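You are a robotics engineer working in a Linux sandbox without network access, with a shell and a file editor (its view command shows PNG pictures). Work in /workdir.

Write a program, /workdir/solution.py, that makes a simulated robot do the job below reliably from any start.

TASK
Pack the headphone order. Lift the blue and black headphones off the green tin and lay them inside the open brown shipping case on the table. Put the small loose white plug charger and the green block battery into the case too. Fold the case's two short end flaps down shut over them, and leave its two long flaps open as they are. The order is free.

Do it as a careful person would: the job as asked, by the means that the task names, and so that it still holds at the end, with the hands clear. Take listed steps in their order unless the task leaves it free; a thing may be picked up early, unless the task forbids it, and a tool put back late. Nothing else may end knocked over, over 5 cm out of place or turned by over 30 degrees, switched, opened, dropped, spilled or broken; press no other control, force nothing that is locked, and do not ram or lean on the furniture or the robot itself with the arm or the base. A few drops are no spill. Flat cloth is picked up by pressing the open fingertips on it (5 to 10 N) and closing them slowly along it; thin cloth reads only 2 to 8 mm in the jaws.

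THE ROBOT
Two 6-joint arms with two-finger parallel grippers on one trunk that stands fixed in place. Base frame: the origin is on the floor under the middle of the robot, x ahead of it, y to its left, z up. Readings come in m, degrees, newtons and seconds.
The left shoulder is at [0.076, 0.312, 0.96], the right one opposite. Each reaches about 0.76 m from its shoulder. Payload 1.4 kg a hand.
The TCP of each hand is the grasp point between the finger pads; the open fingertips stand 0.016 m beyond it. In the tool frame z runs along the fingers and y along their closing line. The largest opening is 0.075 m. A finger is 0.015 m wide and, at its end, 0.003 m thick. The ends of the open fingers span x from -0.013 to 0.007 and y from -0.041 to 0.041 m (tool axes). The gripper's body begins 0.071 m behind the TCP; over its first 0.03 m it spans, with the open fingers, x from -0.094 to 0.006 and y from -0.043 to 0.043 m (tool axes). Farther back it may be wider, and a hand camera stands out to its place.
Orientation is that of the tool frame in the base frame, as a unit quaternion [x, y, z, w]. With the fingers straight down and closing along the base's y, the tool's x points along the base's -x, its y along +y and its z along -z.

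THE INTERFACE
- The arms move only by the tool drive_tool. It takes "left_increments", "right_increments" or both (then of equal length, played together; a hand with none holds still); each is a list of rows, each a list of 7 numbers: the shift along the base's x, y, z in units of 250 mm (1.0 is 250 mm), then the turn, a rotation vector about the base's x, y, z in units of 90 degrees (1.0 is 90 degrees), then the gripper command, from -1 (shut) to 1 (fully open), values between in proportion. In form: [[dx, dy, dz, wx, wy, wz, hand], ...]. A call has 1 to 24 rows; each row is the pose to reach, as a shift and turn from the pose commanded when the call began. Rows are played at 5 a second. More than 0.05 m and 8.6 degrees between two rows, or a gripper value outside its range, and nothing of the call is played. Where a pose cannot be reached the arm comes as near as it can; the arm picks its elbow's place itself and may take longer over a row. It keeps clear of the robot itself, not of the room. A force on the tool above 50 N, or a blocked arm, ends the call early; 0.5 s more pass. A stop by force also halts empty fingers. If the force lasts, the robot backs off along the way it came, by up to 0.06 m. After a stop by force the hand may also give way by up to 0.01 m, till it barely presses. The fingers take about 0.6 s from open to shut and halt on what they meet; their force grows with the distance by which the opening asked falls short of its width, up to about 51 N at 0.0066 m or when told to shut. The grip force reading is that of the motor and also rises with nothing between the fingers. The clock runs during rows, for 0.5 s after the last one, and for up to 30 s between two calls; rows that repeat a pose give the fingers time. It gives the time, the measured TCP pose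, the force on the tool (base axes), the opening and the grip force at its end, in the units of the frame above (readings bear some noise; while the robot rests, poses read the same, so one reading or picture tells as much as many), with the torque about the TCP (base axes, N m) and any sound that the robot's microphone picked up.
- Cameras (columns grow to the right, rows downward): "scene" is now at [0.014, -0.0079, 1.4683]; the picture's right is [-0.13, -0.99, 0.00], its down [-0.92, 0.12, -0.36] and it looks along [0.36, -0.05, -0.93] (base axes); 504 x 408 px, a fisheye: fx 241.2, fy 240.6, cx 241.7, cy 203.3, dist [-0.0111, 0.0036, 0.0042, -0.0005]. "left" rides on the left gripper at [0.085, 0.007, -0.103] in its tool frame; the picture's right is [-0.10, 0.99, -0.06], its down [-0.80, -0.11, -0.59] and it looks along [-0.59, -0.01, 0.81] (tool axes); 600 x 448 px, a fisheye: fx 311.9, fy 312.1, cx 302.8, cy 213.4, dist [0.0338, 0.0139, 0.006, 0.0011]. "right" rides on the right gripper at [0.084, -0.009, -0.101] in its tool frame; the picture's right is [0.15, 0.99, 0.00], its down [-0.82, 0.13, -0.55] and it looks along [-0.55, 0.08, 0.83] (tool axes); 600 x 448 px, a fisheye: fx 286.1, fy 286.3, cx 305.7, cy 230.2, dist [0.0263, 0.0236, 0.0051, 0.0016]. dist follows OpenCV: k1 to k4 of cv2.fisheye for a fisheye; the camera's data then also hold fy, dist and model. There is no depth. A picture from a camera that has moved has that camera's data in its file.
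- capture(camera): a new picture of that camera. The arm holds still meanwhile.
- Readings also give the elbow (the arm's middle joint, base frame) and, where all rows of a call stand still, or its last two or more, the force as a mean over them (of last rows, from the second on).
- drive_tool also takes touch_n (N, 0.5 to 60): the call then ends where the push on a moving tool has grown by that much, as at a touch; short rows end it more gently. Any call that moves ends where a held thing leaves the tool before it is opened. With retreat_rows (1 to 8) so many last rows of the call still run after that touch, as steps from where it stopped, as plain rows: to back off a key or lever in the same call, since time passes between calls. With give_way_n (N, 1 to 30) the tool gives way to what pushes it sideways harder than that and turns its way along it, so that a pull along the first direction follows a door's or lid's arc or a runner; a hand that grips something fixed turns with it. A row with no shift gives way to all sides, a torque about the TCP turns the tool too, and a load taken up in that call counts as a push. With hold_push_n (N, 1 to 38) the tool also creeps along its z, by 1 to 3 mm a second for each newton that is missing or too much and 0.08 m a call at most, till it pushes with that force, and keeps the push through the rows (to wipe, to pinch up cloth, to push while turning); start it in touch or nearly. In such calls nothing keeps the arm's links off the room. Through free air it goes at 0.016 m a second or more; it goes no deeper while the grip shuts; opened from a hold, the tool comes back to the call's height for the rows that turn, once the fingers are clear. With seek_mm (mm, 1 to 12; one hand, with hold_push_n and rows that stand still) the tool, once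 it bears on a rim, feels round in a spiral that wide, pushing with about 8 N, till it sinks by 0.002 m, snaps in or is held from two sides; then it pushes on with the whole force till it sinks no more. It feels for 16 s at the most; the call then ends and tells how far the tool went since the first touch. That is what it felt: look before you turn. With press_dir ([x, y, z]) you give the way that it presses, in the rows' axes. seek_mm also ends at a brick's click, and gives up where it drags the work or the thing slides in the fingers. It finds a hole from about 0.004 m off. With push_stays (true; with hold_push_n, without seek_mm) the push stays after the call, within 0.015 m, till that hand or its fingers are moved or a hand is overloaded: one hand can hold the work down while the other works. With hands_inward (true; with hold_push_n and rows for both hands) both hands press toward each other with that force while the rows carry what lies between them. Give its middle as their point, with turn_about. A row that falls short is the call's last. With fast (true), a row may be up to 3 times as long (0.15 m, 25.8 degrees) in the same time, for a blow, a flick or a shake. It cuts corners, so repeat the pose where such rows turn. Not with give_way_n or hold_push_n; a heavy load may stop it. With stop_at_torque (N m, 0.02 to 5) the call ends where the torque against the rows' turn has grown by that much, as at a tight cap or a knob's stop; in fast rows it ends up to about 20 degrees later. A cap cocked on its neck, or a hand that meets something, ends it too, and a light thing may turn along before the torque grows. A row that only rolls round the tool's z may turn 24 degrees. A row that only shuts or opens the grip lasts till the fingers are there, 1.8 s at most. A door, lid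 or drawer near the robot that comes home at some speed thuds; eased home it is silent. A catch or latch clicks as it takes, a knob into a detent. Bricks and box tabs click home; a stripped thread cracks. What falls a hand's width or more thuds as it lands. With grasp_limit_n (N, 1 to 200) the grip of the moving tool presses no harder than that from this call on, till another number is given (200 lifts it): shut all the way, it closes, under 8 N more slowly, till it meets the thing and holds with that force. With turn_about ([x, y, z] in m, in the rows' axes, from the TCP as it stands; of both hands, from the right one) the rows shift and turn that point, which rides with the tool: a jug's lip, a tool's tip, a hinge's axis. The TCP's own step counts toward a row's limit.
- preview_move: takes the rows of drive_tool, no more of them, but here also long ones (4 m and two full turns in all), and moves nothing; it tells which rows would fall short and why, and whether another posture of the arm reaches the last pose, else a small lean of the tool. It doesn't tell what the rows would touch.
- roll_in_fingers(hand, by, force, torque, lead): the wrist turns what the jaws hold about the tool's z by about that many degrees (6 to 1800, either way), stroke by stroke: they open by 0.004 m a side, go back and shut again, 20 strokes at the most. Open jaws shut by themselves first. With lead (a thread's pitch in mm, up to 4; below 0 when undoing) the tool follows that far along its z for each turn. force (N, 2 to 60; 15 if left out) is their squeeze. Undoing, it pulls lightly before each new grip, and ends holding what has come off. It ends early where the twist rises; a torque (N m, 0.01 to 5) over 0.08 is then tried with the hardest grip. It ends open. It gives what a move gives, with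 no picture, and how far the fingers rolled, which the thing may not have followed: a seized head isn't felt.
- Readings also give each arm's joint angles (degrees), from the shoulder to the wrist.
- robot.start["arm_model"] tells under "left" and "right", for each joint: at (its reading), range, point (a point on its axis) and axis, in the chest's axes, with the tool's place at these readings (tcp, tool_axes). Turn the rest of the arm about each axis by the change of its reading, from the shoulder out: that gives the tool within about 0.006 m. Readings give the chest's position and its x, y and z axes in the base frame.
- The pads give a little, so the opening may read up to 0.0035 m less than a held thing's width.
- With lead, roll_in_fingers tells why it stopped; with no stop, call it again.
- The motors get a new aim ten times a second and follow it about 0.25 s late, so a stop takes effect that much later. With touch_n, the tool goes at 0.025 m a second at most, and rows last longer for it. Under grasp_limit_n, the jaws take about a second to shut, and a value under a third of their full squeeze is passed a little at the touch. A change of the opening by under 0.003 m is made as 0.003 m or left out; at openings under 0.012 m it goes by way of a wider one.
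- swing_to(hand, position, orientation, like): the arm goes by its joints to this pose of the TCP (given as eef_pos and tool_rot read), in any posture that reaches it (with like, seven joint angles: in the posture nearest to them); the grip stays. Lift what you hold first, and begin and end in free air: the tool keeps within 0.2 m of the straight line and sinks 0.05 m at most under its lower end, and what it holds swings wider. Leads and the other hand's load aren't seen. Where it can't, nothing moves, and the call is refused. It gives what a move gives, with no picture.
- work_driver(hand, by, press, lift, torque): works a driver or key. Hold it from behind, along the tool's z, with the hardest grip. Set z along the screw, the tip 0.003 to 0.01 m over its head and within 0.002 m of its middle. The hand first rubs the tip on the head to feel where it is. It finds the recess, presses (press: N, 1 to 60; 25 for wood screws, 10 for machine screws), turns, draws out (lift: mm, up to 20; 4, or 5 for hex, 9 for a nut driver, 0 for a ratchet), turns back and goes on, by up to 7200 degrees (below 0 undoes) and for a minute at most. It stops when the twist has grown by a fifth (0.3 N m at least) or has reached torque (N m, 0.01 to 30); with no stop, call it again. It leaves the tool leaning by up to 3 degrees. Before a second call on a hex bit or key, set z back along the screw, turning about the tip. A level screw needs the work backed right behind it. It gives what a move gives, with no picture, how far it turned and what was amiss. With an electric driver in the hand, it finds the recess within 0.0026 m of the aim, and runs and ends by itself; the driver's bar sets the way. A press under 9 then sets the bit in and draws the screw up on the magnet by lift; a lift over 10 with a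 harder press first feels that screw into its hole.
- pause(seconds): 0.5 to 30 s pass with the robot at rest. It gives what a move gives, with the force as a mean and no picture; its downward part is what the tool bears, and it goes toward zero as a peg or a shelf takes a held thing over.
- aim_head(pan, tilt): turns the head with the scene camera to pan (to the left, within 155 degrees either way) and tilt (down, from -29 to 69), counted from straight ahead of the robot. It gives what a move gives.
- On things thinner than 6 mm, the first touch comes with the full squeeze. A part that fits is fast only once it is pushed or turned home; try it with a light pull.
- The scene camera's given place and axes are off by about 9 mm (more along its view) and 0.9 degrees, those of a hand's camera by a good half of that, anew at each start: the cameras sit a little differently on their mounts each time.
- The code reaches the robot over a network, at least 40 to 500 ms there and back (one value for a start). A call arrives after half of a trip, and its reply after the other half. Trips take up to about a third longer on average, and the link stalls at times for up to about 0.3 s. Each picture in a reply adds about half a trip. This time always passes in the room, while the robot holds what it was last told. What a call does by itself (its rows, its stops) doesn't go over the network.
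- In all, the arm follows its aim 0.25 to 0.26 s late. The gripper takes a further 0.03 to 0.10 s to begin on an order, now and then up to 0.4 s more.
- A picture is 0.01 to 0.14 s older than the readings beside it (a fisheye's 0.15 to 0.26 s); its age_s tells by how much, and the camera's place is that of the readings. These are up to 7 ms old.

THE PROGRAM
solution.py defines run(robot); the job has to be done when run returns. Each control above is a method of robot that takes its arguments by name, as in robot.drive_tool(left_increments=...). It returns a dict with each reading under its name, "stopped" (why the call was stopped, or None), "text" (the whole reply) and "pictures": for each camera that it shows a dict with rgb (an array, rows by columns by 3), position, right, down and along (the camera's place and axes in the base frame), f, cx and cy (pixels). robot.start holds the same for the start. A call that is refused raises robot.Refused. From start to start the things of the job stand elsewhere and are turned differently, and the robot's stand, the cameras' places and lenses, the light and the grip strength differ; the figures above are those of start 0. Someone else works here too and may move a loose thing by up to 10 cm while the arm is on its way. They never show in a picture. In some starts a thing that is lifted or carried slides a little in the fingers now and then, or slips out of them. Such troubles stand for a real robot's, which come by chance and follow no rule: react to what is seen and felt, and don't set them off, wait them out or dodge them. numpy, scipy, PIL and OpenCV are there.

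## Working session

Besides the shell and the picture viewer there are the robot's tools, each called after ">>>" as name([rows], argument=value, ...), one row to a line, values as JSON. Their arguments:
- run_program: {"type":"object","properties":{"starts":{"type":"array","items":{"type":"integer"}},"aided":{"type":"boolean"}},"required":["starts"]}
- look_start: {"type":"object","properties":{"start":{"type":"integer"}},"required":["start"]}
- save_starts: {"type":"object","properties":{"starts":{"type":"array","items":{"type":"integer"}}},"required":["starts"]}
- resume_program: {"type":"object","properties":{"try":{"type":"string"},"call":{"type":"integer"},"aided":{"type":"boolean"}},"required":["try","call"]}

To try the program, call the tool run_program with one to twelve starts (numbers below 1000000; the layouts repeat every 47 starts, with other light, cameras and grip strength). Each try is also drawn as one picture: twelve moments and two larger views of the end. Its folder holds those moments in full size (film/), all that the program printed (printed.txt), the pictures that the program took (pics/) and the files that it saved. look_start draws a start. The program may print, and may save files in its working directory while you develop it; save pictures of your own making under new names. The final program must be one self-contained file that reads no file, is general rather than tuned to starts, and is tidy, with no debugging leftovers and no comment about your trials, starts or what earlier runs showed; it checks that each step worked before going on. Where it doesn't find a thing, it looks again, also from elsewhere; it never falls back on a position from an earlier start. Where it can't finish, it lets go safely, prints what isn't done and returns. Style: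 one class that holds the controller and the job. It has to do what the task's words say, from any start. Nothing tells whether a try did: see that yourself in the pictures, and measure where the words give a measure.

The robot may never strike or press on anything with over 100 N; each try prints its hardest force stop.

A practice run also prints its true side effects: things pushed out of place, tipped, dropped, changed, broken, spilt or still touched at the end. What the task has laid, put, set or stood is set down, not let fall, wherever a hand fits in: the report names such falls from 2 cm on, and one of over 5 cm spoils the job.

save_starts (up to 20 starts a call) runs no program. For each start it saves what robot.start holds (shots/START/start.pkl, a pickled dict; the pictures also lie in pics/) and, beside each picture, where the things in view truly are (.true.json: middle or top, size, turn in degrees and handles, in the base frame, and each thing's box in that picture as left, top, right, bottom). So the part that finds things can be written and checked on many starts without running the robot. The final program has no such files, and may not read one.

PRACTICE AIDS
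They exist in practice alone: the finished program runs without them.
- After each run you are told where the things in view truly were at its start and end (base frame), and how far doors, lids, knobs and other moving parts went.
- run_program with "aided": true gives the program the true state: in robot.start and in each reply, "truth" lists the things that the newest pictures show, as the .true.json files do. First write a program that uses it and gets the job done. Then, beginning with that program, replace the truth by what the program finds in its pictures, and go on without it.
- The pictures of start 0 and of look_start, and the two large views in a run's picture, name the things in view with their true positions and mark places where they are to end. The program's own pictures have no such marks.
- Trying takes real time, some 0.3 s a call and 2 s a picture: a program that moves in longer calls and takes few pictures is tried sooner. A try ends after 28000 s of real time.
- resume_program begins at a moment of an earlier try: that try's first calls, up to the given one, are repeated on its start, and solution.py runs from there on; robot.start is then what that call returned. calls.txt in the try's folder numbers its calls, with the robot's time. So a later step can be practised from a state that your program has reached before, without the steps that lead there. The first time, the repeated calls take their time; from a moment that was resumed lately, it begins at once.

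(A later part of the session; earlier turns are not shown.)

```bash
cd /workdir; cat src/k_control.py
```

```text
# ---------------------------------------------------------------- the robot and the job
PARK = {"left": np.radians([75, -35, 85, 82, 0, 0]), "right": np.radians([-75, -35, 85, 82, 0, 0])}
FAST, STEADY, SLOW, CREEP = 0.04, 0.022, 0.009, 0.004
GRIP_FORCE = {"battery": 30, "charger": 30, "headphones": 45}


class Setback(Exception):
    """A step did not go as planned."""


class Packer:
    def __init__(self, robot):
        self.robot, self.state = robot, robot.start
        self.rng = np.random.default_rng(0)
        self.aim = {hand: self.read_joints(hand) for hand in HANDS}
        self.trim = {hand: np.zeros(6) for hand in HANDS}
        self.grip = dict.fromkeys(HANDS, FULL_OPENING)
        self.calibration = {"scene": np.zeros(6), "left": np.zeros(15), "right": np.zeros(15)}
        self.casts = {camera: [colour_cast(p["rgb"])] for camera, p in robot.start["pictures"].items()}
        self.mounts = {hand: self.mount_of(hand, read_picture(robot.start["pictures"][hand])) for hand in HANDS}
        self.case = self.home = self.table = self.held = None
        self.things, self.last_places, self.located = {}, {}, set()
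        self.views, self.tin, self.doubted = [], [], []

    # ------------------------------------------------------------ moving
    def read_pose(self, hand):
        return np.array(self.state[hand + "_eef_pos"]), Rotation.from_quat(self.state[hand + "_tool_rot"]).as_matrix()

    def opening(self, hand):
        return self.state[hand + "_opening"]

    def load(self, hand):
        return self.held.load if self.held and self.held.hand == hand else None

    def base(self, hand):
        return TURRET[hand] + self.calibration[hand][6:9]

    def read_joints(self, hand):
        return inverse(TURRET[hand], *self.read_pose(hand))[0]

    def posture(self, hand):
        return self.read_joints(hand) + self.calibration[hand][:6]

    def play(self, hand, joints, **options):
        """Drives the tool through the poses of some joint readings, one to a row."""
        for first in range(0, len(joints), 24):
            q = np.vstack([self.aim[hand], joints[first:first + 24]])
            p, R, _ = forward(TURRET[hand], q)
            grip = np.full(len(q), 2 * self.grip[hand] / FULL_OPENING - 1)
            rows = np.c_[(p - p[0]) / 0.25, rotvec(R @ R[0].T) / (np.pi / 2), grip][1:]
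            try:
                self.state = self.robot.drive_tool(**{hand + "_increments": rows.tolist()}, **options)
            except self.robot.Refused as refusal:
                raise Setback(f"a move of the {hand} arm was refused: {refusal}") from None
            self.aim[hand] = q[-1]
            if self.state["stopped"] or "out of reach" in self.state["text"] or norm(self.read_pose(hand)[0] - p[-1]) > 0.05:
                self.aim[hand], self.trim[hand] = self.read_joints(hand), np.zeros(6)
                raise Setback(self.state["stopped"] or f"the {hand} arm fell short")

    def follow(self, hand, postures, speed):
        """Moves through true postures, by at most speed metres a row."""
        goals = np.asarray(postures) - self.calibration[hand][:6] + self.trim[hand]
        corners = np.vstack([self.aim[hand], goals.clip(JOINT_LOW - JOINT_RESERVE, JOINT_HIGH + JOINT_RESERVE)])
        q = np.vstack([joint_steps(a, b, 0.001) for a, b in zip(corners, corners[1:])])
        p, R, _ = forward(TURRET[hand], q)
        turns = np.maximum(norm(rotvec(R[1:] @ np.swapaxes(R[:-1], 1, 2))), 0.7 * np.abs(np.diff(q, axis=0)).max(1))
        rows = np.r_[0, np.cumsum(np.maximum(norm(np.diff(p, axis=0)) / speed, turns / min(5 * speed, 0.13)))]
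        marks = np.linspace(0, rows[-1], int(rows[-1]) + 2)[1:]
        self.play(hand, q[np.minimum(np.searchsorted(rows, marks), len(q) - 1)])

    def settle(self, hand, posture):
        """Takes up what the soft joints have left of the way to a posture."""
        for _ in range(2):
            if norm(np.subtract(*forward(TURRET[hand], [posture, self.posture(hand)])[0])) < 0.003:
                break
            self.trim[hand] = np.clip(self.trim[hand] + 0.7 * (posture - self.posture(hand)), -0.04, 0.04)
            self.follow(hand, [posture], SLOW)

    def set_grip(self, hand, opening, force=30):
        self.grip[hand] = min(opening, FULL_OPENING)
        self.play(hand, [self.aim[hand]] * 3, grasp_limit_n=force)

    def obstacles(self, case, without=None):
        """Boxes round the trunk, the rack and the things to be packed, as they lie with the case at some place."""
        things = [carried(thing, self.case, case) for name, thing in self.things.items() if name != without]
        return TRUNK + keep_out(self.table) + [box for thing in things for box in thing.boxes]

    def room(self, over_table):
        return self.obstacles(self.case) + self.tin + case_boxes(self.case) + [table_box(self.case.table + over_table)]

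    def travel(self, hand, goal):
        """Moves through free air, high over the table."""
        load, self.trim[hand] = self.load(hand), np.zeros(6)
        for margin in (0.035, 0.02) if load is None else (0.06, 0.035, 0.02):
            way = plan_path(self.base(hand), self.posture(hand), goal, self.opening(hand), self.room(0.06), load, margin)
            if way is not None:
                return self.follow(hand, way[1:], FAST if load is None else STEADY)
        raise Setback(f"there is no free way for the {hand} arm")

    def way_out(self, hand, posture):
        inside = within(self.case, forward(self.base(hand), posture)[0])
        height = self.case.rim + 0.03 if inside else self.case.table + 0.10
        return withdraw(self.base(hand), posture, self.opening(hand), self.room(0), self.load(hand), height)

    def back_off(self, hand):
        if clearance(self.base(hand), self.posture(hand), self.opening(hand), self.room(0.06), self.load(hand)) < 0.025:
            self.follow(hand, self.way_out(hand, self.posture(hand)), SLOW)

    def approach(self, hand, posture, distance):
        """Comes to rest at a distance before a posture in a tight place; gives the rest of the way."""
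        way = self.way_out(hand, posture)
        places = forward(self.base(hand), way)[0]
        stop = np.argmin(np.abs(norm(places - places[0]) - distance))
        self.travel(hand, way[-1])
        self.confirm_case()
        self.follow(hand, way[stop:][::-1], SLOW)
        self.settle(hand, way[stop])
        return way[stop::-1]

    def park(self, hand):
        if np.abs(self.posture(hand) - PARK[hand]).max() > 0.2:
            self.back_off(hand)
            self.travel(hand, PARK[hand])

    def use(self, hand, opening):
        """Gets a hand ready in free air, with the other arm out of its way."""
        self.park(HANDS[hand == "left"])
        self.back_off(hand)
        if self.grip[hand] != opening:
            self.set_grip(hand, opening, 15)

    def rise(self, hand):
        """Lifts a hand straight up, tilting it as far as its reach asks for, and parks it."""
        p, R = self.read_pose(hand)
        tilts = turn(np.outer(np.linspace(0, 1.3, 100), heading(self.posture(hand)[0] - np.pi / 2))) @ R
        way = []
        for height in np.arange(p[2] + 0.015, 1.15, 0.015):
            q, room = inverse(TURRET[hand], np.r_[p[:2], height], tilts)
            way.append(q[np.argmax(np.minimum(room, 0))])
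        self.follow(hand, way + [PARK[hand]], STEADY)

    # ------------------------------------------------------------ seeing
    def mount_of(self, hand, view):
        p, R = self.read_pose(hand)
        return Rec(lens=view.lens, p=(view.p - p) @ R, R=R.T @ view.R)

    def photograph(self, camera):
        self.state = self.robot.pause(seconds=0.5)
        view = read_picture(self.robot.capture(camera=camera)["pictures"][camera])
        self.casts[camera].append(colour_cast(view.rgb))
        casts = np.array(self.casts[camera])
        warmth = casts[:, 0] - casts[:, 2]
        develop(view, np.median(casts[warmth < warmth.min() + 0.12], 0))
        view.camera, view.slack = camera, np.zeros(6)
        if camera == "scene":
            view.read, view.free = Rec(p=view.p, R=view.R), free_sight(view.lens)
        else:
            view.read, view.free = self.mounts[camera], self.past_fingers(camera, self.opening(camera))
            view.q = self.read_joints(camera)
        return place_view(view, self.calibration)

    def past_fingers(self, hand, opening):
        mount = shifted(self.mounts[hand], self.calibration[hand][9:])
        return free_sight(mount.lens, mount, opening, 10)

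    def viewpoint(self, hand, target, distance, extent=0.0, past=(), unlike=()):
        """The best posture for a picture round a target, from about a distance, past some boxes and unlike some views."""
        base, mount = self.base(hand), self.mounts[hand]
        q = self.rng.uniform(*np.radians([[-35, -35, 33, -20, -45, -110], [35, 80, 150, 82, 45, 110]]), (30000, 6))
        q[:, 0] += np.arctan2(*(target - base)[1::-1])
        p, R, _ = forward(base, q)
        eye, axes = p + R @ mount.p, R @ mount.R
        aimed = (unit(target - eye) * (axes @ unit([0, -0.22, 1]))).sum(1) > np.cos(0.36)
        near = norm((p - base)[:, :2]) < max(norm((target - base)[:2]) + 0.03, 0.4)
        index = np.flatnonzero(aimed & near & (p[:, 1] * np.sign(base[1]) > -0.2))
        index = index[clearance(base, q[index], FULL_OPENING, self.room(0.06)) > 0.04]
        if not len(index):
            return Rec(cost=np.inf)
        q, eye, axes, points = q[index], eye[index, None], axes[index], target + SPACE * extent
        seen = sample(self.past_fingers(hand, FULL_OPENING), to_pixels(mount.lens, (points - eye) @ axes))
        ray = target - eye[:, 0]
        cost = 10 * np.abs(norm(ray) - distance) + 2.5 * unit(ray)[:, 2] - 5 * (seen * ~hidden(eye, points, past)).mean(1)
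        cost += np.any(extent) * norm((q - self.posture(hand)) * JOINT_LEVER)
        for view in unlike:
            cost += 1.5 * np.exp(-(norm(unit(ray) - unit(target - view.p)) / 0.35) ** 2)
        return Rec(hand=hand, posture=q[cost.argmin()], cost=cost.min())

    def look_from(self, viewpoint):
        if viewpoint.cost == np.inf:
            raise Setback("no camera can be aimed there")
        self.use(viewpoint.hand, FULL_OPENING)
        self.travel(viewpoint.hand, viewpoint.posture)
        return self.photograph(viewpoint.hand)

    def first_sight(self):
        """A head picture that shows the case, and the case in it."""
        for pan, tilt in ((0, 52), (20, 45), (-20, 45), (0, 62), (40, 52), (-40, 52)):
            self.state = self.robot.aim_head(pan=pan, tilt=tilt)
            scene = self.photograph("scene")
            case, quality = search_case(scene)
            if quality > 0.6:
                return scene, case
        raise Setback("the case is not to be seen")

    def survey(self):
        """Finds the case and the table, and calibrates the arms and cameras on them."""
        for hand in HANDS:
            self.rise(hand)
        scene, case = self.first_sight()
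        self.case = case_at_height(case, scene.p, 0.85)
        self.table, self.home = find_table([scene], self.case), self.case.v[:4]
        scene.match = match_case(scene, case, 3)
        views, tips = [scene], {}
        for hand in HANDS:
            for distance in (0.55, 0.42, 0.35):
                view = self.look_from(self.viewpoint(hand, self.case.foot + 0.06 * UP, distance, unlike=views[-1:]))
                pictures = [v.rgb for v in views + [view] if v.camera == hand]
                tips[hand] = view.read, find_fingertips(view.read, pictures + [self.robot.start["pictures"][hand]["rgb"]])
                cases = [case_at_height(case, scene.p, z) for z in (0.70, 0.76, 0.82)] if len(views) == 1 else [self.case]
                options = [(place_by_case(view, c, 0.03, 0.07), c) for c in cases]
                best, self.case = max(options, key=lambda o: agreement(match_case(*o, 3)) - norm(o[0].p - view.p))
                view.match = match_case(best, self.case, 3)
                views.append(view)
                self.case, self.calibration = adjust(views, [], tips, self.case, self.calibration)
                self.case = scan_flaps(views, self.case, -15)
                self.table = find_table([scene], self.case)
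                for seen in views:
                    seen.match = match_case(seen, self.case, 3)
        prints = [table_print(view, self.case) for view in views]
        links = [(a, b, *match_print(a, b, prints[i], prints[k]))
                 for i, a in enumerate(views) for k, b in enumerate(views[:i])]
        for _ in range(2):
            self.case, self.calibration = adjust(views, links, tips, self.case, self.calibration)
        self.table, self.home = find_table(views, self.case), self.case.v[:4]
        self.views = [classify(view, self.case) for view in views]

    def refit_case(self, scene):
        freedom = [0.05, 0.05, 0, 0.2, 0, 0, 0, 0, 0.2, 0, 0.2, 0]
        fits = [fit_case([scene], self.case, freedom, reaches) for reaches in ((8, 5, 3, 3), (30, 20, 14, 8, 8, 5, 3, 3))]
        return max(fits, key=lambda fit: fit[1])

    def confirm_case(self):
        """Makes sure, past the arm, that nobody has moved the case."""
        scene = self.photograph("scene")
        case, quality = self.refit_case(scene)
        if remoteness(case.v[:4] - self.case.v[:4]) > 0.015 and quality > agreement(match_case(scene, self.case, 3)) + 0.12:
            raise Setback("the case has been moved")

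    def check_case(self, touched=False):
        """Brings the case's place and its flaps' angles up to date, with both arms out of the picture."""
        for hand in HANDS:
            self.park(hand)
        scene = self.photograph("scene")
        case, quality = self.refit_case(scene)
        if quality < 0.7:
            case, quality = max((case, quality), search_case(scene, self.case), key=lambda fit: fit[1])
        if quality < 0.45:
            raise Setback("the case is not to be seen")
        if not touched and remoteness(case.v[:4] - self.case.v[:4]) > 0.015:
            self.home = self.home + case.v[:4] - self.case.v[:4]
        self.move_case(scan_flaps([scene], case))
        self.views = [classify(scene, self.case)]

    def move_case(self, case):
        self.things = {name: carried(thing, self.case, case) for name, thing in self.things.items()}
        self.last_places.update({name: thing.middle for name, thing in self.things.items()})
        self.case = case

    def look_closely(self, name, target):
        """Adds a close picture of a place to the views."""
        unlike = [view for view in self.views[-3:] if norm(view.p - target) < CLOSE]
        options = [self.viewpoint(hand, target, 0.22 + 2 * EXTENT[name][0], EXTENT[name] + [0.025, 0.025, 0],
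                                  case_boxes(self.case), unlike) for hand in HANDS]
        self.views.append(classify(self.look_from(min(options, key=lambda option: option.cost)), self.case))

    def locate(self, name):
        """Looks for a thing, first where it was last, till close pictures show it well enough."""
        tried = []
        for looks in range(14):
            thing = find_thing(name, self.views, self.case, self.table)
            inside = thing.quality > 0 and within(self.case, thing.middle)
            wanted = SURE - 0.01 * looks + (0 if inside else 0.18 * 0.6 ** looks)
            if thing.quality > wanted and thing.close >= (1 if inside else 2):
                self.things[name], self.last_places[name] = thing, thing.middle
                self.located.add(name)
                if name == "headphones" and thing.v[2] > self.case.table + 0.03:
                    self.tin = [tin_box(thing)]
                return thing
            if not looks and name in self.last_places and thing.quality < SURE + 0.1:
                tried.append(self.last_places[name])
            elif thing.quality > SURE or thing.quality > FAIR and looks % (2 if thing.close < 2 else 4) == 0:
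                tried.append(thing.middle)
            else:
                near = self.last_places.get(name, self.case.foot)
                tried.append(least_seen(self.views, self.case, self.table, near, tried))
            self.look_closely(name, tried[-1])
        raise Setback(f"the {name} cannot be found")
```

```bash
cd /workdir; cat src/l_job.py src/dev.py
```

```text
    # ------------------------------------------------------------ sliding the case
    def surroundings(self, case):
        return self.obstacles(case) + self.tin + [table_box(case.table + 0.03)]

    def best_tow(self, goal):
        plans = [Rec(cost=np.inf)]
        for hand in HANDS:
            for index in (0, 2):
                if self.case.flaps[index].angle > -0.5:
                    plans.append(plan_tow(self.base(hand), self.case, index, goal, self.surroundings(self.case)))
                    plans[-1].hand, plans[-1].index = hand, index
        return min(plans, key=lambda plan: plan.cost)

    def tow(self, goal):
        """Takes the case by a short flap and slides it to a goal."""
        plan = self.best_tow(goal)
        if plan.cost > 4:
            raise Setback("no hand can slide the case")
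        hand = plan.hand
        self.use(hand, TOW_OPENING)
        self.follow(hand, self.approach(hand, plan.way[0], 0.05), SLOW)
        self.set_grip(hand, 0.0, 25)
        try:
            self.follow(hand, plan.way, SLOW)
            self.settle(hand, plan.way[-1])
            self.move_case(with_flap(case_track(self.case, goal, 2)[1], plan.index, plan.angle))
        finally:
            self.set_grip(hand, TOW_OPENING)
            self.check_case(touched=True)

    def bring_within_reach(self, cost_at):
        """Slides the case to where a step costs clearly less, if there is such a place."""
        outside = [box for thing in self.things.values() if not within(self.case, thing.middle) for box in thing.boxes]
        goals = tow_goals(self.case, self.home, self.table, outside + self.tin + TRUNK + keep_out(self.table))
        costs = [cost_at(case_track(self.case, goal, 2)[1]) + 6 * remoteness(goal - self.case.v[:4]) for goal in goals]
        present = cost_at(self.case)
        for k in np.argsort(costs)[:4]:
            if costs[k] < present - 0.5 and self.best_tow(goals[k]).cost < 3:
                return self.tow(goals[k])

    def return_case(self):
        for _ in range(3):
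            if remoteness(self.home - self.case.v[:4]) < 0.025:
                return
            self.tow(self.home)
        raise Setback("the case is not back in its place")

    # ------------------------------------------------------------ packing
    def transfer(self, hand, thing, grip, across, case, kept_free=(), hold=None):
        boxes, grounds = case_boxes(case) + self.obstacles(case, thing.name), self.tin + [table_box(case.table)]
        kept_free = [box for other in kept_free for box in carried(other, self.case, case).boxes]
        plan = plan_transfer(self.base(hand), thing, grip, across, case, boxes, grounds, kept_free, hold)
        return Rec(**vars(plan), hand=hand)

    def best_transfer(self, name, case, kept_free=()):
        thing = self.things[name]
        plans = [self.transfer(hand, thing, grip, grip.across + half_turn, case, kept_free)
                 for hand in HANDS if norm(thing.middle - TURRET[hand]) < 0.82
                 for grip in thing.grips for half_turn in (0, np.pi)]
        return min(plans, key=lambda plan: plan.cost, default=Rec(cost=np.inf))

    def room_for_headphones(self, name):
        """The headphones as they are to lie in the case, if they are to go in after this thing."""
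        if name == "headphones" or "headphones" not in self.things or self.is_packed("headphones"):
            return []
        plan = self.best_transfer("headphones", self.case)
        return [plan.laid] if plan.cost < HOPELESS else []

    def is_packed(self, name):
        return name in self.things and within(self.case, self.things[name].middle)

    def plan_packing(self, name):
        kept_free = self.room_for_headphones(name)
        plan = self.best_transfer(name, self.case, kept_free)
        if plan.cost > 5:
            self.bring_within_reach(lambda case: self.best_transfer(name, case, kept_free).cost)
            plan = self.best_transfer(name, self.case, self.room_for_headphones(name))
        if plan.cost > 12:
            raise Setback(f"the {name} cannot be got at")
        return plan

    def last_look(self, plan):
        """How far the place to grip lies from where it was found, as seen by the hand just before it."""
        thing, view = plan.thing, classify(self.photograph(plan.hand), self.case)
        freedom = np.array([0.022, 0.022, 1e-4, 0.4 if thing.name == "headphones" else 3.2, 0.03])
        seen = fit_thing(thing.name, [view], self.case, thing.stance, thing.u, freedom)
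        shift = min((grip.point - plan.grip.point for grip in seen.grips), key=norm) * [1, 1, 0]
        if seen.quality > 0.42 and norm(shift) < 0.018 and abs(np.sin(seen.v[3] - thing.v[3])) < 0.3:
            return shift
        if shown(view, plan.grip.point, 0.02) < 0.3 or any(norm(thing.middle - p) < 0.01 for p in self.doubted):
            return np.zeros(3)
        self.doubted.append(thing.middle)
        raise Setback(f"the {thing.name} cannot be seen where expected")

    def take(self, plan):
        hand, name = plan.hand, plan.thing.name
        self.use(hand, plan.wide)
        p, R, _ = forward(self.base(hand), self.approach(hand, plan.take, 0.065))
        way = reach_toward(self.base(hand), p + self.last_look(plan), R)
        self.follow(hand, way, SLOW)
        self.settle(hand, way[-1])
        self.held, plan.take = plan, way[-1]
        del self.things[name]
        self.set_grip(hand, 0.0, GRIP_FORCE[name])
        self.check_hold()
        self.follow(hand, self.way_out(hand, plan.take), SLOW)

    def holds(self):
        return self.opening(self.held.hand) > 0.008

    def check_hold(self):
        if not self.holds():
            raise Setback(f"the {self.held.thing.name} is not in the fingers")

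    def set_down(self, posture, thing):
        """Sets what is held down in a posture, where it then lies as this thing, and lets go."""
        hand = self.held.hand
        self.follow(hand, self.approach(hand, posture, 0.035), SLOW)
        self.check_hold()
        self.set_grip(hand, max(self.opening(hand), self.held.grip.width) + RELEASE)
        self.things[thing.name], self.last_places[thing.name] = thing, thing.middle
        self.located.discard(thing.name)
        self.held, self.views = None, []
        self.back_off(hand)

    def pack(self, name):
        if self.held:
            held = self.held
            plan = self.transfer(held.hand, held.thing, held.grip, held.across, self.case,
                                 self.room_for_headphones(name), held.hold)
            if plan.cost < 8:
                held.lay, held.laid = plan.lay, plan.laid
            else:
                self.put_back()
        if not self.held and name not in self.located:
            self.locate(name)
        if not self.held and not self.is_packed(name):
            self.take(self.plan_packing(name))
        if self.held:
            self.set_down(self.held.lay, self.held.laid)
            if not within(self.case, self.locate(name).middle):
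                raise Setback(f"the {name} is not in the case")

    def put_back(self):
        if self.held:
            self.set_down(self.held.take, self.held.thing)

    # ------------------------------------------------------------ folding
    def best_push(self, case, index):
        boxes = self.surroundings(case) + case_boxes(case, index)
        return min((first_push(self.base(hand), case, index, boxes)[1], hand) for hand in HANDS)

    def stroke(self, index):
        """One stroke of the shut fingers, which pushes a flap as far as they can follow it."""
        cost, hand = self.best_push(self.case, index)
        if cost > 1.5:
            self.bring_within_reach(lambda case: self.best_push(case, index)[0])
            cost, hand = self.best_push(self.case, index)
        plan = plan_stroke(self.base(hand), self.case, index, self.surroundings(self.case) + case_boxes(self.case, index))
        count = np.argmax(np.r_[plan.costs, np.inf] > np.clip(cost + 1, 3, 6))
        if count < 3:
            raise Setback("a flap is out of reach")
        self.use(hand, 0.0)
        self.follow(hand, np.vstack([self.approach(hand, plan.way[0], 0.035), plan.way[1:count - 2]]), SLOW)
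        self.follow(hand, plan.way[count - 2:count], CREEP)
        self.case = with_flap(self.case, index, max(plan.angles[count - 1], SHUT))
        self.check_case(touched=True)

    def fold(self, index):
        for strokes in range(5):
            if self.case.flaps[index].angle < SHUT + 0.05 + 0.03 * strokes:
                return
            self.stroke(index)
        raise Setback("a flap does not shut")

    # ------------------------------------------------------------ the job
    def recover(self):
        """Gets the arms clear after a setback, and looks at the case anew."""
        self.state = self.robot.pause(seconds=1.0)
        if self.held:
            self.set_grip(self.held.hand, 0.0, GRIP_FORCE[self.held.thing.name])
            if not self.holds():
                below = self.read_pose(self.held.hand)[0]
                self.last_places[self.held.thing.name], self.held = np.r_[below[:2], self.case.table + 0.02], None
        if self.case:
            self.views, self.located = [], set()
            self.check_case()

    def attempt(self, step, *arguments, tries=5):
        """Whether a step worked within some tries."""
        for k in range(tries):
            try:
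                if k:
                    self.recover()
                step(*arguments)
                return True
            except Setback as setback:
                print(f"Setback: {setback}.")
        return False

    def work(self):
        """Does the job; gives what is not done."""
        if not self.attempt(self.survey, tries=2):
            return ["finding the case", "packing", "folding the flaps"]
        for name in GRIP_FORCE:
            self.attempt(self.locate, name, tries=1)
        undone = []
        for name in GRIP_FORCE:
            if not self.attempt(self.pack, name, tries=6):
                undone.append(f"packing the {name}")
                if not self.attempt(self.put_back, tries=2):
                    return undone + [f"setting the {name} down", "all that follows"]
        if undone:
            self.attempt(self.return_case, tries=2)
            return undone + ["folding the flaps"]
        near, far = sorted((0, 2), key=lambda index: norm(self.case.flaps[index].hinge))
        steps = {"folding the far flap": (self.fold, far), "sliding the case back": (self.return_case,),
                 "folding the near flap": (self.fold, near)}
        return [label for label, step in steps.items() if not self.attempt(*step, tries=3)]

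    def run(self):
        undone = self.work()
        if self.case and not all([self.attempt(self.park, hand, tries=2) for hand in HANDS]):
            undone.append("getting the hands clear")
        print("Not done: " + ", ".join(undone) + "." if undone else "The order is packed and the end flaps are shut.")


def run(robot):
    Packer(robot).run()


import pickle, time, traceback
np.set_printoptions(precision=3,suppress=True,linewidth=200,legacy='1.25')
def true_case(T):
    c=T['empty shipping case']; L,W,H=c['size']; yaw=np.radians(c['yaw']); ang=np.radians([40,45,40,45.]); ys=[]
    for k,t in T.items():
        if 'flap' in k:
            o=np.cross(t['axis'],UP); a=np.arctan2(o[1],o[0]); i=int(round((a-yaw)/(np.pi/2))); ang[i%4]=np.radians(t['now']); ys.append(a-i*np.pi/2)
    return make_case([*c['centre'][:2],c['foot_top_z'][0],np.mean(ys+[yaw]),L-0.004,W-0.004,H,0.49*W,*ang])
def true_things(T):
    o={}
    if 'headphones' in T:
        t=T['headphones']; s=t['size'][1]/0.168; o['headphones']=make_headphones([*t['centre'][:2],t['centre'][2]-0.0325*s,np.radians(t['yaw']+90),s])
    if 'plug charger' in T:
        t=T['plug charger']; L,W,H=t['size']; y=np.radians(t['yaw']); c=np.array(t['centre'])-heading(y)*0.15*L
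        o['charger']=make_block('charger',[*c[:2],t['foot_top_z'][0],y,0.7*L,W,H])
    if 'block battery' in T:
        t=T['block battery']; o['battery']=make_block('battery',[*t['centre'][:2],t['foot_top_z'][0],np.radians(t['yaw']),*t['size']])
    return o
class Spy:
    """Wraps the robot: logs calls and keeps the truth."""
    def __init__(s,robot):
        s.r=robot; s.start=robot.start; s.Refused=robot.Refused; s.T={}; s.log=open('log.txt','w'); s.n=0; s.note(robot.start)
    def say(s,*a): print(*a,file=s.log,flush=True)
    def note(s,r):
        t=r.get('truth')
        if t:
            for x in (t['things'] if isinstance(t,dict) else t): s.T[x['name']]=x
    def __getattr__(s,name):
        def call(**kw):
            r=getattr(s.r,name)(**kw); s.n+=1; s.note(r)
            if name=='drive_tool':
                h='left' if 'left_increments' in kw else 'right'
                extra=[l for l in r['text'].split('\n') if not l.startswith(('left_','right_','chest','head pan','t:')) and 'allow a turn' not in l]
                s.say('   #%d'%s.n,h,len(kw[h+'_increments']),'t',r['t'],r[h+'_eef_pos'],'F',r[h+'_contact_force'],'open',r[h+'_opening'],r[h+'_grasp_force'],r['stopped'] or '',extra or '')
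            elif name=='capture': s.say('   #%d'%s.n,'capture',kw['camera'])
            return r
        return call
def brief(x):
    if isinstance(x,Rec): return '{'+' '.join(f'{k}={brief(getattr(x,k))}' for k in ('name','hand','index','cost','taken','u','v','quality','stance','close','camera') if hasattr(x,k))+'}'
    if isinstance(x,np.ndarray): return str(x) if x.size<=40 and x.ndim==1 else f'<{x.shape}>'
    if isinstance(x,float): return '%.3f'%x
    if isinstance(x,(list,tuple)): return '('+', '.join(brief(y) for y in x)+')' if len(x)<5 else f'<{len(x)}>'
    return str(x)
def traced(cls,skip=('read_pose','opening','base','posture','read_joints','viewpoint','look_from','play','obstacles','airspace','mount_of','surroundings','follow','use','park','load','room','past_fingers','transfer','holds','check_hold','is_packed','way_out','back_off','move_case','attempt','refit_case')):
    def wrap(name,f):
        def g(self,*a,**k):
            say=self.robot.say; t0=time.process_time(); say('>',name,*map(brief,a))
            try: r=f(self,*a,**k)
            except Setback as e: say('!',name,e); raise
            if name=='photograph':
                self.robot.views.append({k:v for k,v in vars(r).items() if k in('lens','rgb','p','R','camera','read','q')}|{'free':r.free.astype(np.uint8),'cast':np.log((r.rgb[0,0]+4.0)/r.colour[0,0]),'case':self.case and self.case.v,'n':self.robot.n,'T':dict(self.robot.T),'cal':dict(self.calibration)})
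            elif r is not None: say('<',name,brief(r),'%.1fs'%(time.process_time()-t0))
            return r
        return g
    for name,f in list(vars(cls).items()):
        if callable(f) and not name.startswith('_') and name not in skip: setattr(cls,name,wrap(name,f))
def case_error(case,tc):
    d=case.v-tc.v; fl=round(d[3]/np.pi)%2; d[3]=(d[3]+np.pi/2)%np.pi-np.pi/2; d[8:]=np.roll(case.v[8:],2*fl)-tc.v[8:]
    return (d[:3]*1000).round(),np.degrees(d[3]).round(1),(d[4:8]*1000).round(),np.degrees(d[8:]).round()

def run(robot):
    global find_thing, fit_thing
    r=Spy(robot); r.views=[]; traced(Packer); s=Packer(r); ft=find_thing; fi=fit_thing
    def find_thing(*a):
        t=ft(*a); r.say('  found',brief(t)); return t
    def fit_thing(*a):
        t=fi(*a)
        if a[5][3]<1: r.say('  last look',brief(t))
        return t
    try: s.run()
    except Exception: print(traceback.format_exc())
    r.say('cpu',time.process_time())
    pickle.dump(r.views,open('views.pkl','wb'))
```

```bash
cd /workdir; cat src/d_shapes.py src/e_plan.py src/f_flap.py src/g_table.py
```

```text
# ---------------------------------------------------------------- the things to be packed
# Headphones of size 1 lying on a level: x points to the band, z is the height over the level.
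CUP, CUP_HALF, CUP_TOE = np.array([-0.046, 0.0585, 0.034]), np.array([0.037, 0.015, 0.0335]), 0.05
BAND = np.array([[-0.008, 0.069, 0.028], [0.014, 0.069, 0.024], [0.036, 0.062, 0.021],
                 [0.055, 0.048, 0.018], [0.069, 0.027, 0.015], [0.075, 0.0, 0.014]])
TIN_HALF = np.array([0.066, 0.066, 0.0252])
MIRROR = np.array([1, -1, 1])
PRONGS = 0.019


def make_headphones(v):
    """Headphones from (x, y, level, yaw, size), with their boxes, balls and places to grip."""
    foot, yaw, size, axes = np.array(v[:3]), v[3], v[4], yaw_matrix(v[3])
    thing = Rec(name="headphones", v=np.array(v), middle=foot + UP * 0.03 * size, radius=0.09 * size,
                boxes=[], grips=[])
    ring = heading(np.arange(8) * np.pi / 4)[:, [0, 2, 1]] * (CUP_HALF - CUP_HALF[1])
    half = np.vstack([np.c_[CUP + ring, np.full(8, CUP_HALF[1])], np.c_[BAND, np.linspace(0.008, 0.013, 6)]])
    balls = np.vstack([half, half[:-1] * [1, -1, 1, 1]]) * size
    thing.balls = np.c_[foot + balls[:, :3] @ axes.T, balls[:, 3]]
    for side in (1, -1):
        cup, band = (foot + size * (part * [1, side, 1]) @ axes.T for part in (CUP, BAND[[0, 2, 4]]))
        thing.boxes.append((cup, yaw_matrix(yaw + side * CUP_TOE), size * CUP_HALF * [0.92, 1, 0.95]))
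        for a, b in zip(band, band[1:]):
            along = yaw_matrix(np.arctan2(b[1] - a[1], b[0] - a[0]))
            thing.boxes.append(((a + b) / 2, along, (norm(b - a) / 2, 0.005, 0.012)))
        thing.grips.append(Rec(point=cup + size * (0.004 * axes[:, 0] + 0.002 * UP), width=0.031 * size,
                               across=yaw + side * CUP_TOE + np.pi / 2, slide=0.010, rise=0.010))
    thing.boxes.append((foot + size * axes @ BAND[-1], axes, size * np.array([0.007, 0.027, 0.014])))
    return thing


def make_block(name, v):
    """The charger's body or the battery from (x, y, level, yaw, length, width, height)."""
    axes, half = yaw_matrix(v[3]), np.array(v[4:7]) / 2
    middle = np.array(v[:3]) + UP * half[2]
    outer = half + [PRONGS * (name == "charger"), 0, 0]
    balls = middle + np.vstack([CORNERS * (half - 0.004), np.outer([1, -1], [outer[0] - 0.004, 0, 0])]) @ axes.T
    point = np.array(v[:3]) + UP * max(0.021, 1.2 * half[2])
    grips = [Rec(point=point, width=v[4 + k], across=v[3] + k * np.pi / 2, slide=0.2 * half[1 - k], rise=0.005)
             for k in (0, 1) if outer[k] < 0.023]
    return Rec(name=name, v=np.array(v), middle=middle, radius=norm(half), body=(middle, axes, half),
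               boxes=[(middle, axes, outer)], balls=np.c_[balls, np.full(10, 0.004)], grips=grips)


def make_thing(name, v):
    return make_headphones(v) if name == "headphones" else make_block(name, v)


def carried(thing, case, moved):
    """A thing as it lies after the case has been moved."""
    if not within(case, thing.middle):
        return thing
    foot = moved.foot + moved.axes @ case.axes.T @ (thing.v[:3] - case.foot)
    return make_thing(thing.name, np.r_[foot, thing.v[3] + moved.yaw - case.yaw, thing.v[4:]])


def tin_box(headphones):
    half = TIN_HALF * headphones.v[4]
    return headphones.v[:3] - UP * half[2], yaw_matrix(headphones.v[3]), half


# ---------------------------------------------------------------- planning grips and places
FLOOR = 0.005
RELEASE = 0.016
HOPELESS = 100.0


def tool_down(across, tilt):
    """Axes of a tool that closes along a heading and points down, but for a tilt about that line."""
    y, level = heading(across + 0 * tilt), heading(across + np.pi / 2 + 0 * tilt)
    z = np.sin(tilt)[..., None] * level - np.cos(tilt)[..., None] * UP
    return np.stack([np.cross(y, z), y, z], -1)


def tool_toward(base, points, u):
    """Tool axes from a pitch, yaw and roll in the upright plane through the arm's base and each point."""
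    bearing = np.arctan2(points[..., 1] - base[1], points[..., 0] - base[0]) + 0 * u[..., 0]
    return forward(base, np.concatenate([bearing[..., None], 0 * u[..., :2], u], -1))[1]


def crowding(gap, wanted):
    """A cost that is 0 from the wanted gap on, 1 at a little under half of it and 10 at no gap."""
    short = np.maximum(1 - gap / wanted, 0)
    return 10 * np.minimum(short ** 4, short)


def pose_arm(base, p, R, opening):
    """Joints for tool poses and their cost in reach; for those nearly in reach also the arm's balls."""
    q, room = inverse(base, p, R)
    cost = np.where(room < 0, 8 - 40 * room, 0.4 * np.exp(-np.abs(room) / 0.08))
    near = room > -0.4
    cost[~near] += HOPELESS
    middles, radii = arm_balls(base, q[near], opening)
    middles += (p[near] - forward(base, q[near])[0])[:, None]
    return q, cost, near, middles, radii


def posture_cost(base, p, R, opening, boxes, grounds):
    """Joints for tool poses, and a cost for reach, for crowding the boxes and for touching the grounds."""
    q, cost, near, middles, radii = pose_arm(base, p, R, opening)
    over = box_distance(middles, grounds) - radii
    cost[near] += (crowding((box_distance(middles, boxes) - radii).min(-1), 0.028)
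                   + crowding(over[:, :FINGERS].min(-1) + 0.003, 0.012) + crowding(over[:, FINGERS:].min(-1), 0.02))
    return q, cost


def varied_best(u, cost, low, high, count):
    """Indices of the best samples, no two of them alike."""
    order = np.argsort(cost)
    cells = np.floor((u[order] - low) / (high - low) * 9) @ 20.0 ** np.arange(u.shape[1])
    return order[np.sort(np.unique(cells, return_index=True)[1])[:count]]


def evolve(cost_of, u, low, high, rounds=8, count=600):
    """The best of a set of samples after some rounds of varying the better ones."""
    rng, cost = np.random.default_rng(1), cost_of(u)
    for k in range(rounds):
        if k > 1 and cost.min() > HOPELESS:
            break
        keep = varied_best(u, cost, low, high, 6 * (rounds - k))
        noise = rng.normal(0, 0.15 * 0.75 ** k, (count, len(low))) * (rng.random((count, len(low))) < 0.5)
        varied = np.clip(u[rng.choice(keep, count)] + noise * (high - low), low, high)
        u, cost = np.vstack([u[keep], varied]), np.r_[cost[keep], cost_of(varied)]
    return u[cost.argmin()], cost.min()


def plan_transfer(base, thing, grip, across, case, boxes, grounds, kept_free, hold=None):
    """The best pose to take a thing by a grip together with the best pose to lay it in the case.

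    A sample holds the tool's tilt, lean and swivel at the thing, its slide and rise on the thing,
    the thing's place in the case, its turn and lean there, and how far it is to pivot between the pads.
    Of a thing that is already in the hand, the first five are given as hold.
    """
    wide, narrow = min(grip.width + 0.044, FULL_OPENING), grip.width + RELEASE
    along = heading(across + np.pi / 2)
    stiff = {"charger": 1.0, "battery": 2.0, "headphones": 6.0}[thing.name]
    high = np.r_[1.3, 0.45, 0.6, grip.slide, grip.rise, case.size[:2] / 2 - 0.8 * thing.radius, 4.0, 0.8, 0.7]
    high[[1, 2, 8]] /= stiff ** 0.4

    def taking(u):
        u = u[:, :5] if hold is None else np.tile(hold, (len(u), 1))
        true = tool_down(across, u[:, 0])
        p = grip.point + u[:, 3:4] * along + u[:, 4:5] * UP
        R = turn(u[:, 2:3] * UP) @ turn(u[:, 1:2] * along) @ true
        q, cost = posture_cost(base, p, R, wide, boxes, grounds + thing.boxes)
        return q, p, true, (hold is None) * (cost + (u / high[:5]) ** 2 @ [0.3, 1.2, 1.2, 0.4, 0.4])

    def laying(u, p, true):
        Q, pivot = turn(u[:, 7:8] * UP) @ turn(u[:, 8:9] * along), turn(u[:, 9:] * heading(across))
        load = (thing.balls[:, :3] - p[:, None]) @ np.swapaxes(Q, 1, 2)
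        middle, unpivoted = (np.einsum("nij,nj->ni", axes, thing.middle - p) for axes in (Q, Q @ pivot))
        tcp = case.foot + u[:, 5:7] @ case.axes.T[:2] - middle
        tcp[:, 2] = case.table + FLOOR - (load[..., 2] - thing.balls[:, 3]).min(1)
        q, cost = posture_cost(base, tcp, Q @ pivot @ true, narrow, boxes, [table_box(case.table + FLOOR - 0.002)])
        near = cost < HOPELESS
        gap = (box_distance(tcp[near, None] + load[near], boxes + kept_free) - thing.balls[:, 3]).min(1)
        cost[near] += crowding(gap, 0.028)
        fall = tcp[:, 2] + np.maximum(middle, unpivoted)[:, 2] - case.table - FLOOR - (thing.middle[2] - thing.v[2])
        cost += (fall / 0.01) ** 2 + 0.4 * stiff * np.tanh(u[:, 8] / 0.4) ** 2 + 1.5 * stiff ** 0.5 * u[:, 9] ** 2
        return q, tcp + middle, cost

    def total(u):
        _, p, true, cost = taking(u)
        return cost + laying(u, p, true)[2]

    rng = np.random.default_rng(0)
    u = rng.uniform(-1, 1, (5000, 10)) * high
    u[:, [1, 2, 8, 9]] *= rng.random((len(u), 1)) ** 0.5
    cost = taking(u[:1500])[3]
    if cost.min() > 40:
        return Rec(cost=np.inf, taken=np.inf)
    u[:, :5] = u[rng.choice(np.argsort(cost)[:max((cost < cost.min() + 3).sum(), 20)], len(u)), :5]
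    best, cost = evolve(total, u, -high, high)
    take, p, true, taken = taking(best[None])
    lay, middle, _ = laying(best[None], p, true)
    laid = np.r_[middle[0, :2], case.table + FLOOR, thing.v[3] + best[7], thing.v[4:]]
    load = np.c_[(thing.balls[:, :3] - p[0]) @ true[0], thing.balls[:, 3]]
    return Rec(cost=cost, taken=taken[0], u=best, thing=thing, grip=grip, across=across, hold=best[:5] if hold is None else hold,
               take=take[0], lay=lay[0], wide=wide, load=load, laid=make_thing(thing.name, laid))


# ---------------------------------------------------------------- planning the folding of a flap
SHUT = -np.pi / 2


def pushing(base, flap, u, boxes):
    """Postures in which the shut fingers bear on a flap's outside, and their costs.

    A sample holds the fingertip's place along and away from the hinge, the tool's pitch, yaw and roll.
    """
    outside = np.cross(flap.side, flap.up)
    tip = flap.hinge + u[:, :1] * flap.side + u[:, 1:2] * flap.up
    R = tool_toward(base, tip, u[:, 2:])
    finger = hand_balls(0.0)[:FINGERS]
    local = (tip[:, None] - flap.hinge + (finger[:, :3] - FINGERTIP) @ np.swapaxes(R, 1, 2)) @ flap_box(flap)[1]
    beside = np.hypot(np.maximum(np.abs(local[..., 0]) - flap.half, 0), np.maximum(local[..., 1] - flap.length, 0))
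    thick = np.sqrt(np.maximum(finger[:, 3] ** 2 - beside ** 2, 0))
    lift = np.where(beside < finger[:, 3] + 0.003, thick + CARD - local[..., 2], 0).max(1)
    q, cost, near, middles, radii = pose_arm(base, tip + lift[:, None] * outside - R @ FINGERTIP, R, 0.0)
    inset = np.minimum(flap.half - np.abs(u[:, 0]), flap.length - np.hypot(u[:, 1], lift))
    cost += crowding(inset, 0.032) + crowding(u[:, 1] - 0.01, 0.07) + (lift / 0.04) ** 2
    rest = box_distance(middles[:, FINGERS:], [flap_box(flap)]) - radii[FINGERS:]
    cost[near] += crowding((box_distance(middles, boxes) - radii).min(1), 0.03) + crowding(rest.min(1), 0.03)
    return q, cost


def push_limits(flap):
    return np.array([[-flap.half, 0.03, 1.5, -1.3, -2.0], [flap.half, flap.length, 3.7, 1.3, 2.0]])


def first_push(base, case, index, boxes):
    """The best sample for setting the fingers just outside of a flap, and its cost."""
    flap = with_flap(case, index, case.flaps[index].angle + 0.15).flaps[index]
    low, high = push_limits(flap)
    u = np.random.default_rng(0).uniform(low, high, (5000, 5))
    return evolve(lambda x: pushing(base, flap, x, boxes)[1], u, low, high)


def plan_stroke(base, case, index, boxes):
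    """Postures that push a flap from just outside of where it stands toward shut, and their costs."""
    rng, flap = np.random.default_rng(0), case.flaps[index]
    angles = np.linspace(flap.angle + 0.15, SHUT - 0.1, int((flap.angle - SHUT) / 0.14) + 4)
    low, high = push_limits(flap)
    u = first_push(base, case, index, boxes)[0][None]
    ways, costs, total = np.zeros((1, 0, 6)), np.zeros((1, 0)), np.zeros(1)
    for angle in angles:
        q, cost = pushing(base, with_flap(case, index, angle).flaps[index], u, boxes)
        keep = varied_best(u, total + cost, low, high, 40)
        parent = np.r_[keep, rng.choice(keep, 1000)]
        noise = rng.normal(0, 0.04, (len(parent), 5)) * (rng.random((len(parent), 5)) < 0.6)
        noise[:len(keep)] = 0
        ways, costs = np.concatenate([ways, q[:, None]], 1)[parent], np.c_[costs, cost][parent]
        u, total = u[parent] + noise * (high - low), (total + cost)[parent] + 2 * norm(noise)
    return Rec(way=ways[0], costs=costs[0], angles=angles)


def towing(base, cases, index, u, boxes):
    """Postures that hold a short flap while the case goes through some places, and their worst cost.

    A sample holds the grip's place along and away from the hinge, the tool's turn in the flap's
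    plane, which way round the hand is, and the flap's last angle.
    """
    postures, worst = [], 0
    for part, case in zip(np.linspace(0, 1, len(cases)), cases):
        flap = case.flaps[index]
        swing = turn(part * (u[:, 4:] - flap.angle) * flap.side)
        y = np.where(u[:, 3:4] < 0, -1, 1) * np.cross(flap.side, flap.up)
        z = np.sin(u[:, 2:3]) * flap.side - np.cos(u[:, 2:3]) * flap.up
        p = flap.hinge + (swing @ (u[:, :1] * flap.side + u[:, 1:2] * flap.up)[..., None])[..., 0]
        q, cost, near, middles, radii = pose_arm(base, p, swing @ np.stack([np.cross(y, z), y, z], -1), TOW_OPENING)
        rest = box_distance(flap.hinge + (middles[:, FINGERS:] - flap.hinge) @ swing[near], [flap_box(flap)])
        cost[near] += crowding((box_distance(middles, boxes + case_boxes(case, index)) - radii).min(1), 0.03)
        cost[near] += crowding((rest - radii[FINGERS:]).min(1), 0.03)
        postures.append(q)
        worst = np.maximum(worst, cost)
    inset = np.minimum(flap.half - np.abs(u[:, 0]), flap.length - u[:, 1])
    effort = 0.3 * (u[:, 4] - flap.angle) ** 2 + 0.3 * (u[:, 0] / flap.half) ** 2
    return np.stack(postures, 1), worst + crowding(inset, 0.045) + effort


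TOW_OPENING = 0.045


def case_track(case, goal, count):
    """The case at even steps on its way to a goal (x, y, table height, yaw)."""
    return [make_case(np.r_[v, case.v[4:]]) for v in np.linspace(case.v[:4], goal, count)]


def remoteness(move):
    """About how far a move (x, y, height, yaw) takes the case's walls."""
    return norm(move * np.array([1, 1, 0, 0.13]))


def plan_tow(base, case, index, goal, boxes):
    flap = case.flaps[index]
    low, high = np.array([[-flap.half, 0.03, -1.9, -1, -0.2], [flap.half, flap.length, 1.9, 1, 0.9]])
    u = np.random.default_rng(0).uniform(low, high, (3000, 5))
    best, cost = evolve(lambda x: towing(base, case_track(case, goal, 3), index, x, boxes)[1], u, low, high, 5)
    return Rec(way=towing(base, case_track(case, goal, 12), index, best[None], boxes)[0][0], cost=cost, angle=best[4], u=best)


def tow_goals(case, home, table, boxes, count=18):
    """Well spread places that the case can be slid to, touching nothing and no farther back than at home."""
    def depth(goal):
        return (case_edges(case_track(case, goal, 2)[1], 2)[0].reshape(4, 7, 2, 3)[:, 4] @ table.axes[:, 0]).max()

    def gap(goal):
        return box_distance(np.vstack([case_edges(c)[0] for c in case_track(case, goal, 4)]), boxes).min()

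    moves = np.random.default_rng(0).uniform([-0.16, -0.14, 0, -0.5], [0.0, 0.14, 0, 0.5], (600, 4))
    goals = home + np.c_[moves[:, :3] @ table.axes.T * np.linspace(0.3, 1, len(moves))[:, None], moves[:, 3]]
    deepest, least_gap = depth(home) + 0.012, min(gap(case.v[:4]) - 0.003, 0.025)
    goals = [goal for goal in goals[over_table(table, goals[:, :3]) > 0.085] if depth(goal) < deepest and gap(goal) > least_gap]
    chosen = [case.v[:4]]
    for _ in range(min(count, len(goals))):
        chosen.append(max(goals, key=lambda goal: remoteness(goal - chosen).min()))
    return chosen[1:]


# ---------------------------------------------------------------- ways out of tight places
WITHDRAW_SHIFTS = np.array([[x, y, z] for x in (-12, -4, 0, 4, 12) for y in (-12, -4, 0, 4, 12) for z in (3, 12)]) / 1e3
WITHDRAW_TURNS = np.vstack([np.zeros(3), np.eye(3), -np.eye(3), CORNERS[::2] * [1, 1, 0]]) * 0.05


def withdraw(base, q, opening, boxes, load=None, height=0.0):
    """Postures from a tight place out into free air, with all of the hand and its load above a height."""
    shifts = np.repeat(WITHDRAW_SHIFTS, len(WITHDRAW_TURNS), 0)
    turns = np.tile(WITHDRAW_TURNS, (len(WITHDRAW_SHIFTS), 1))
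    effort = 0.25 * norm(shifts[:, :2]) - 0.3 * shifts[:, 2] + 0.015 * norm(turns)
    way, start = [q], forward(base, q)[0]
    for _ in range(30):
        p, R, _ = forward(base, way[-1])
        q, room = inverse(base, p + shifts, turn(turns) @ R)
        usable = np.flatnonzero(room >= min(room.max(), 0))
        middles, radii = arm_balls(base, q[usable], opening, load)
        gap = box_distance(middles, boxes) - radii
        pressure = 0.008 * np.log(np.exp(-gap / 0.008).sum(1) + np.exp(-5))
        best = np.argmin(pressure + effort[usable])
        way.append(q[usable[best]])
        if gap[best].min() > 0.04 and (middles[best, :, 2] - radii).min() > height and norm(p - start) > 0.05:
            break
    return np.array(way)


# ---------------------------------------------------------------- finding the table
def turned_grid(middle, yaw, ahead, left):
    """Level points at all pairs of offsets from a middle, ahead along a heading and to its left."""
    return middle + ahead[:, None, None] * heading(yaw) + left[None, :, None] * heading(yaw + np.pi / 2)


def find_table(views, case):
    """The bright table top under the case: its heading and its front right corner."""
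    step = 0.005
    ahead, left = np.arange(-0.42, 0.85, step), np.arange(-0.65, 0.9, step)
    layers = [np.dstack([np.log(v.grey), past_boxes(v, case_boxes(case) + TRUNK[:1], 2)]) for v in views]

    def outline(yaw):
        grid, edges = turned_grid(case.foot, yaw, ahead, left), 0
        for view, layer in zip(views, layers):
            light, seen = cv2.split(sample(layer, project(view, grid)))
            light = cv2.blur(cv2.morphologyEx(light, cv2.MORPH_CLOSE, disc(4)), (3, 3))
            edges += np.tanh(np.array(np.gradient(light)) / 0.08) * cv2.erode(np.uint8(seen > 0.9), disc(2))
        front = edges[0, :, ::-1].cumsum(1)[:, ::-1]
        score = front + edges[1, ::-1].cumsum(0)[::-1] - front[ahead > 0.45].min(0)
        score = score[ahead < -0.08][:, left < -0.1]
        row, col = np.unravel_index(score.argmax(), score.shape)
        return Rec(score=score[row, col] * step, yaw=yaw, axes=yaw_matrix(yaw), corner=grid[row, col])

    rough = max(map(outline, np.radians(np.arange(-58, 59, 2))), key=lambda table: table.score)
    return max(map(outline, rough.yaw + np.radians([-0.7, 0, 0.7])), key=lambda table: table.score)


def over_table(table, points):
    """How far points lie within the table's front and right edges."""
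    return ((points - table.corner) @ table.axes)[..., :2].min(-1)


def keep_out(table):
    """Boxes round the rack beside the table and round the tall things at the table's back."""
    return [(table.corner + table.axes @ [0.92, -0.60, 0], table.axes, (0.5, 0.5, 1.5)),
            (table.corner + table.axes @ [1.16, 0.5, 0], table.axes, (0.5, 1.5, 0.5))]
```

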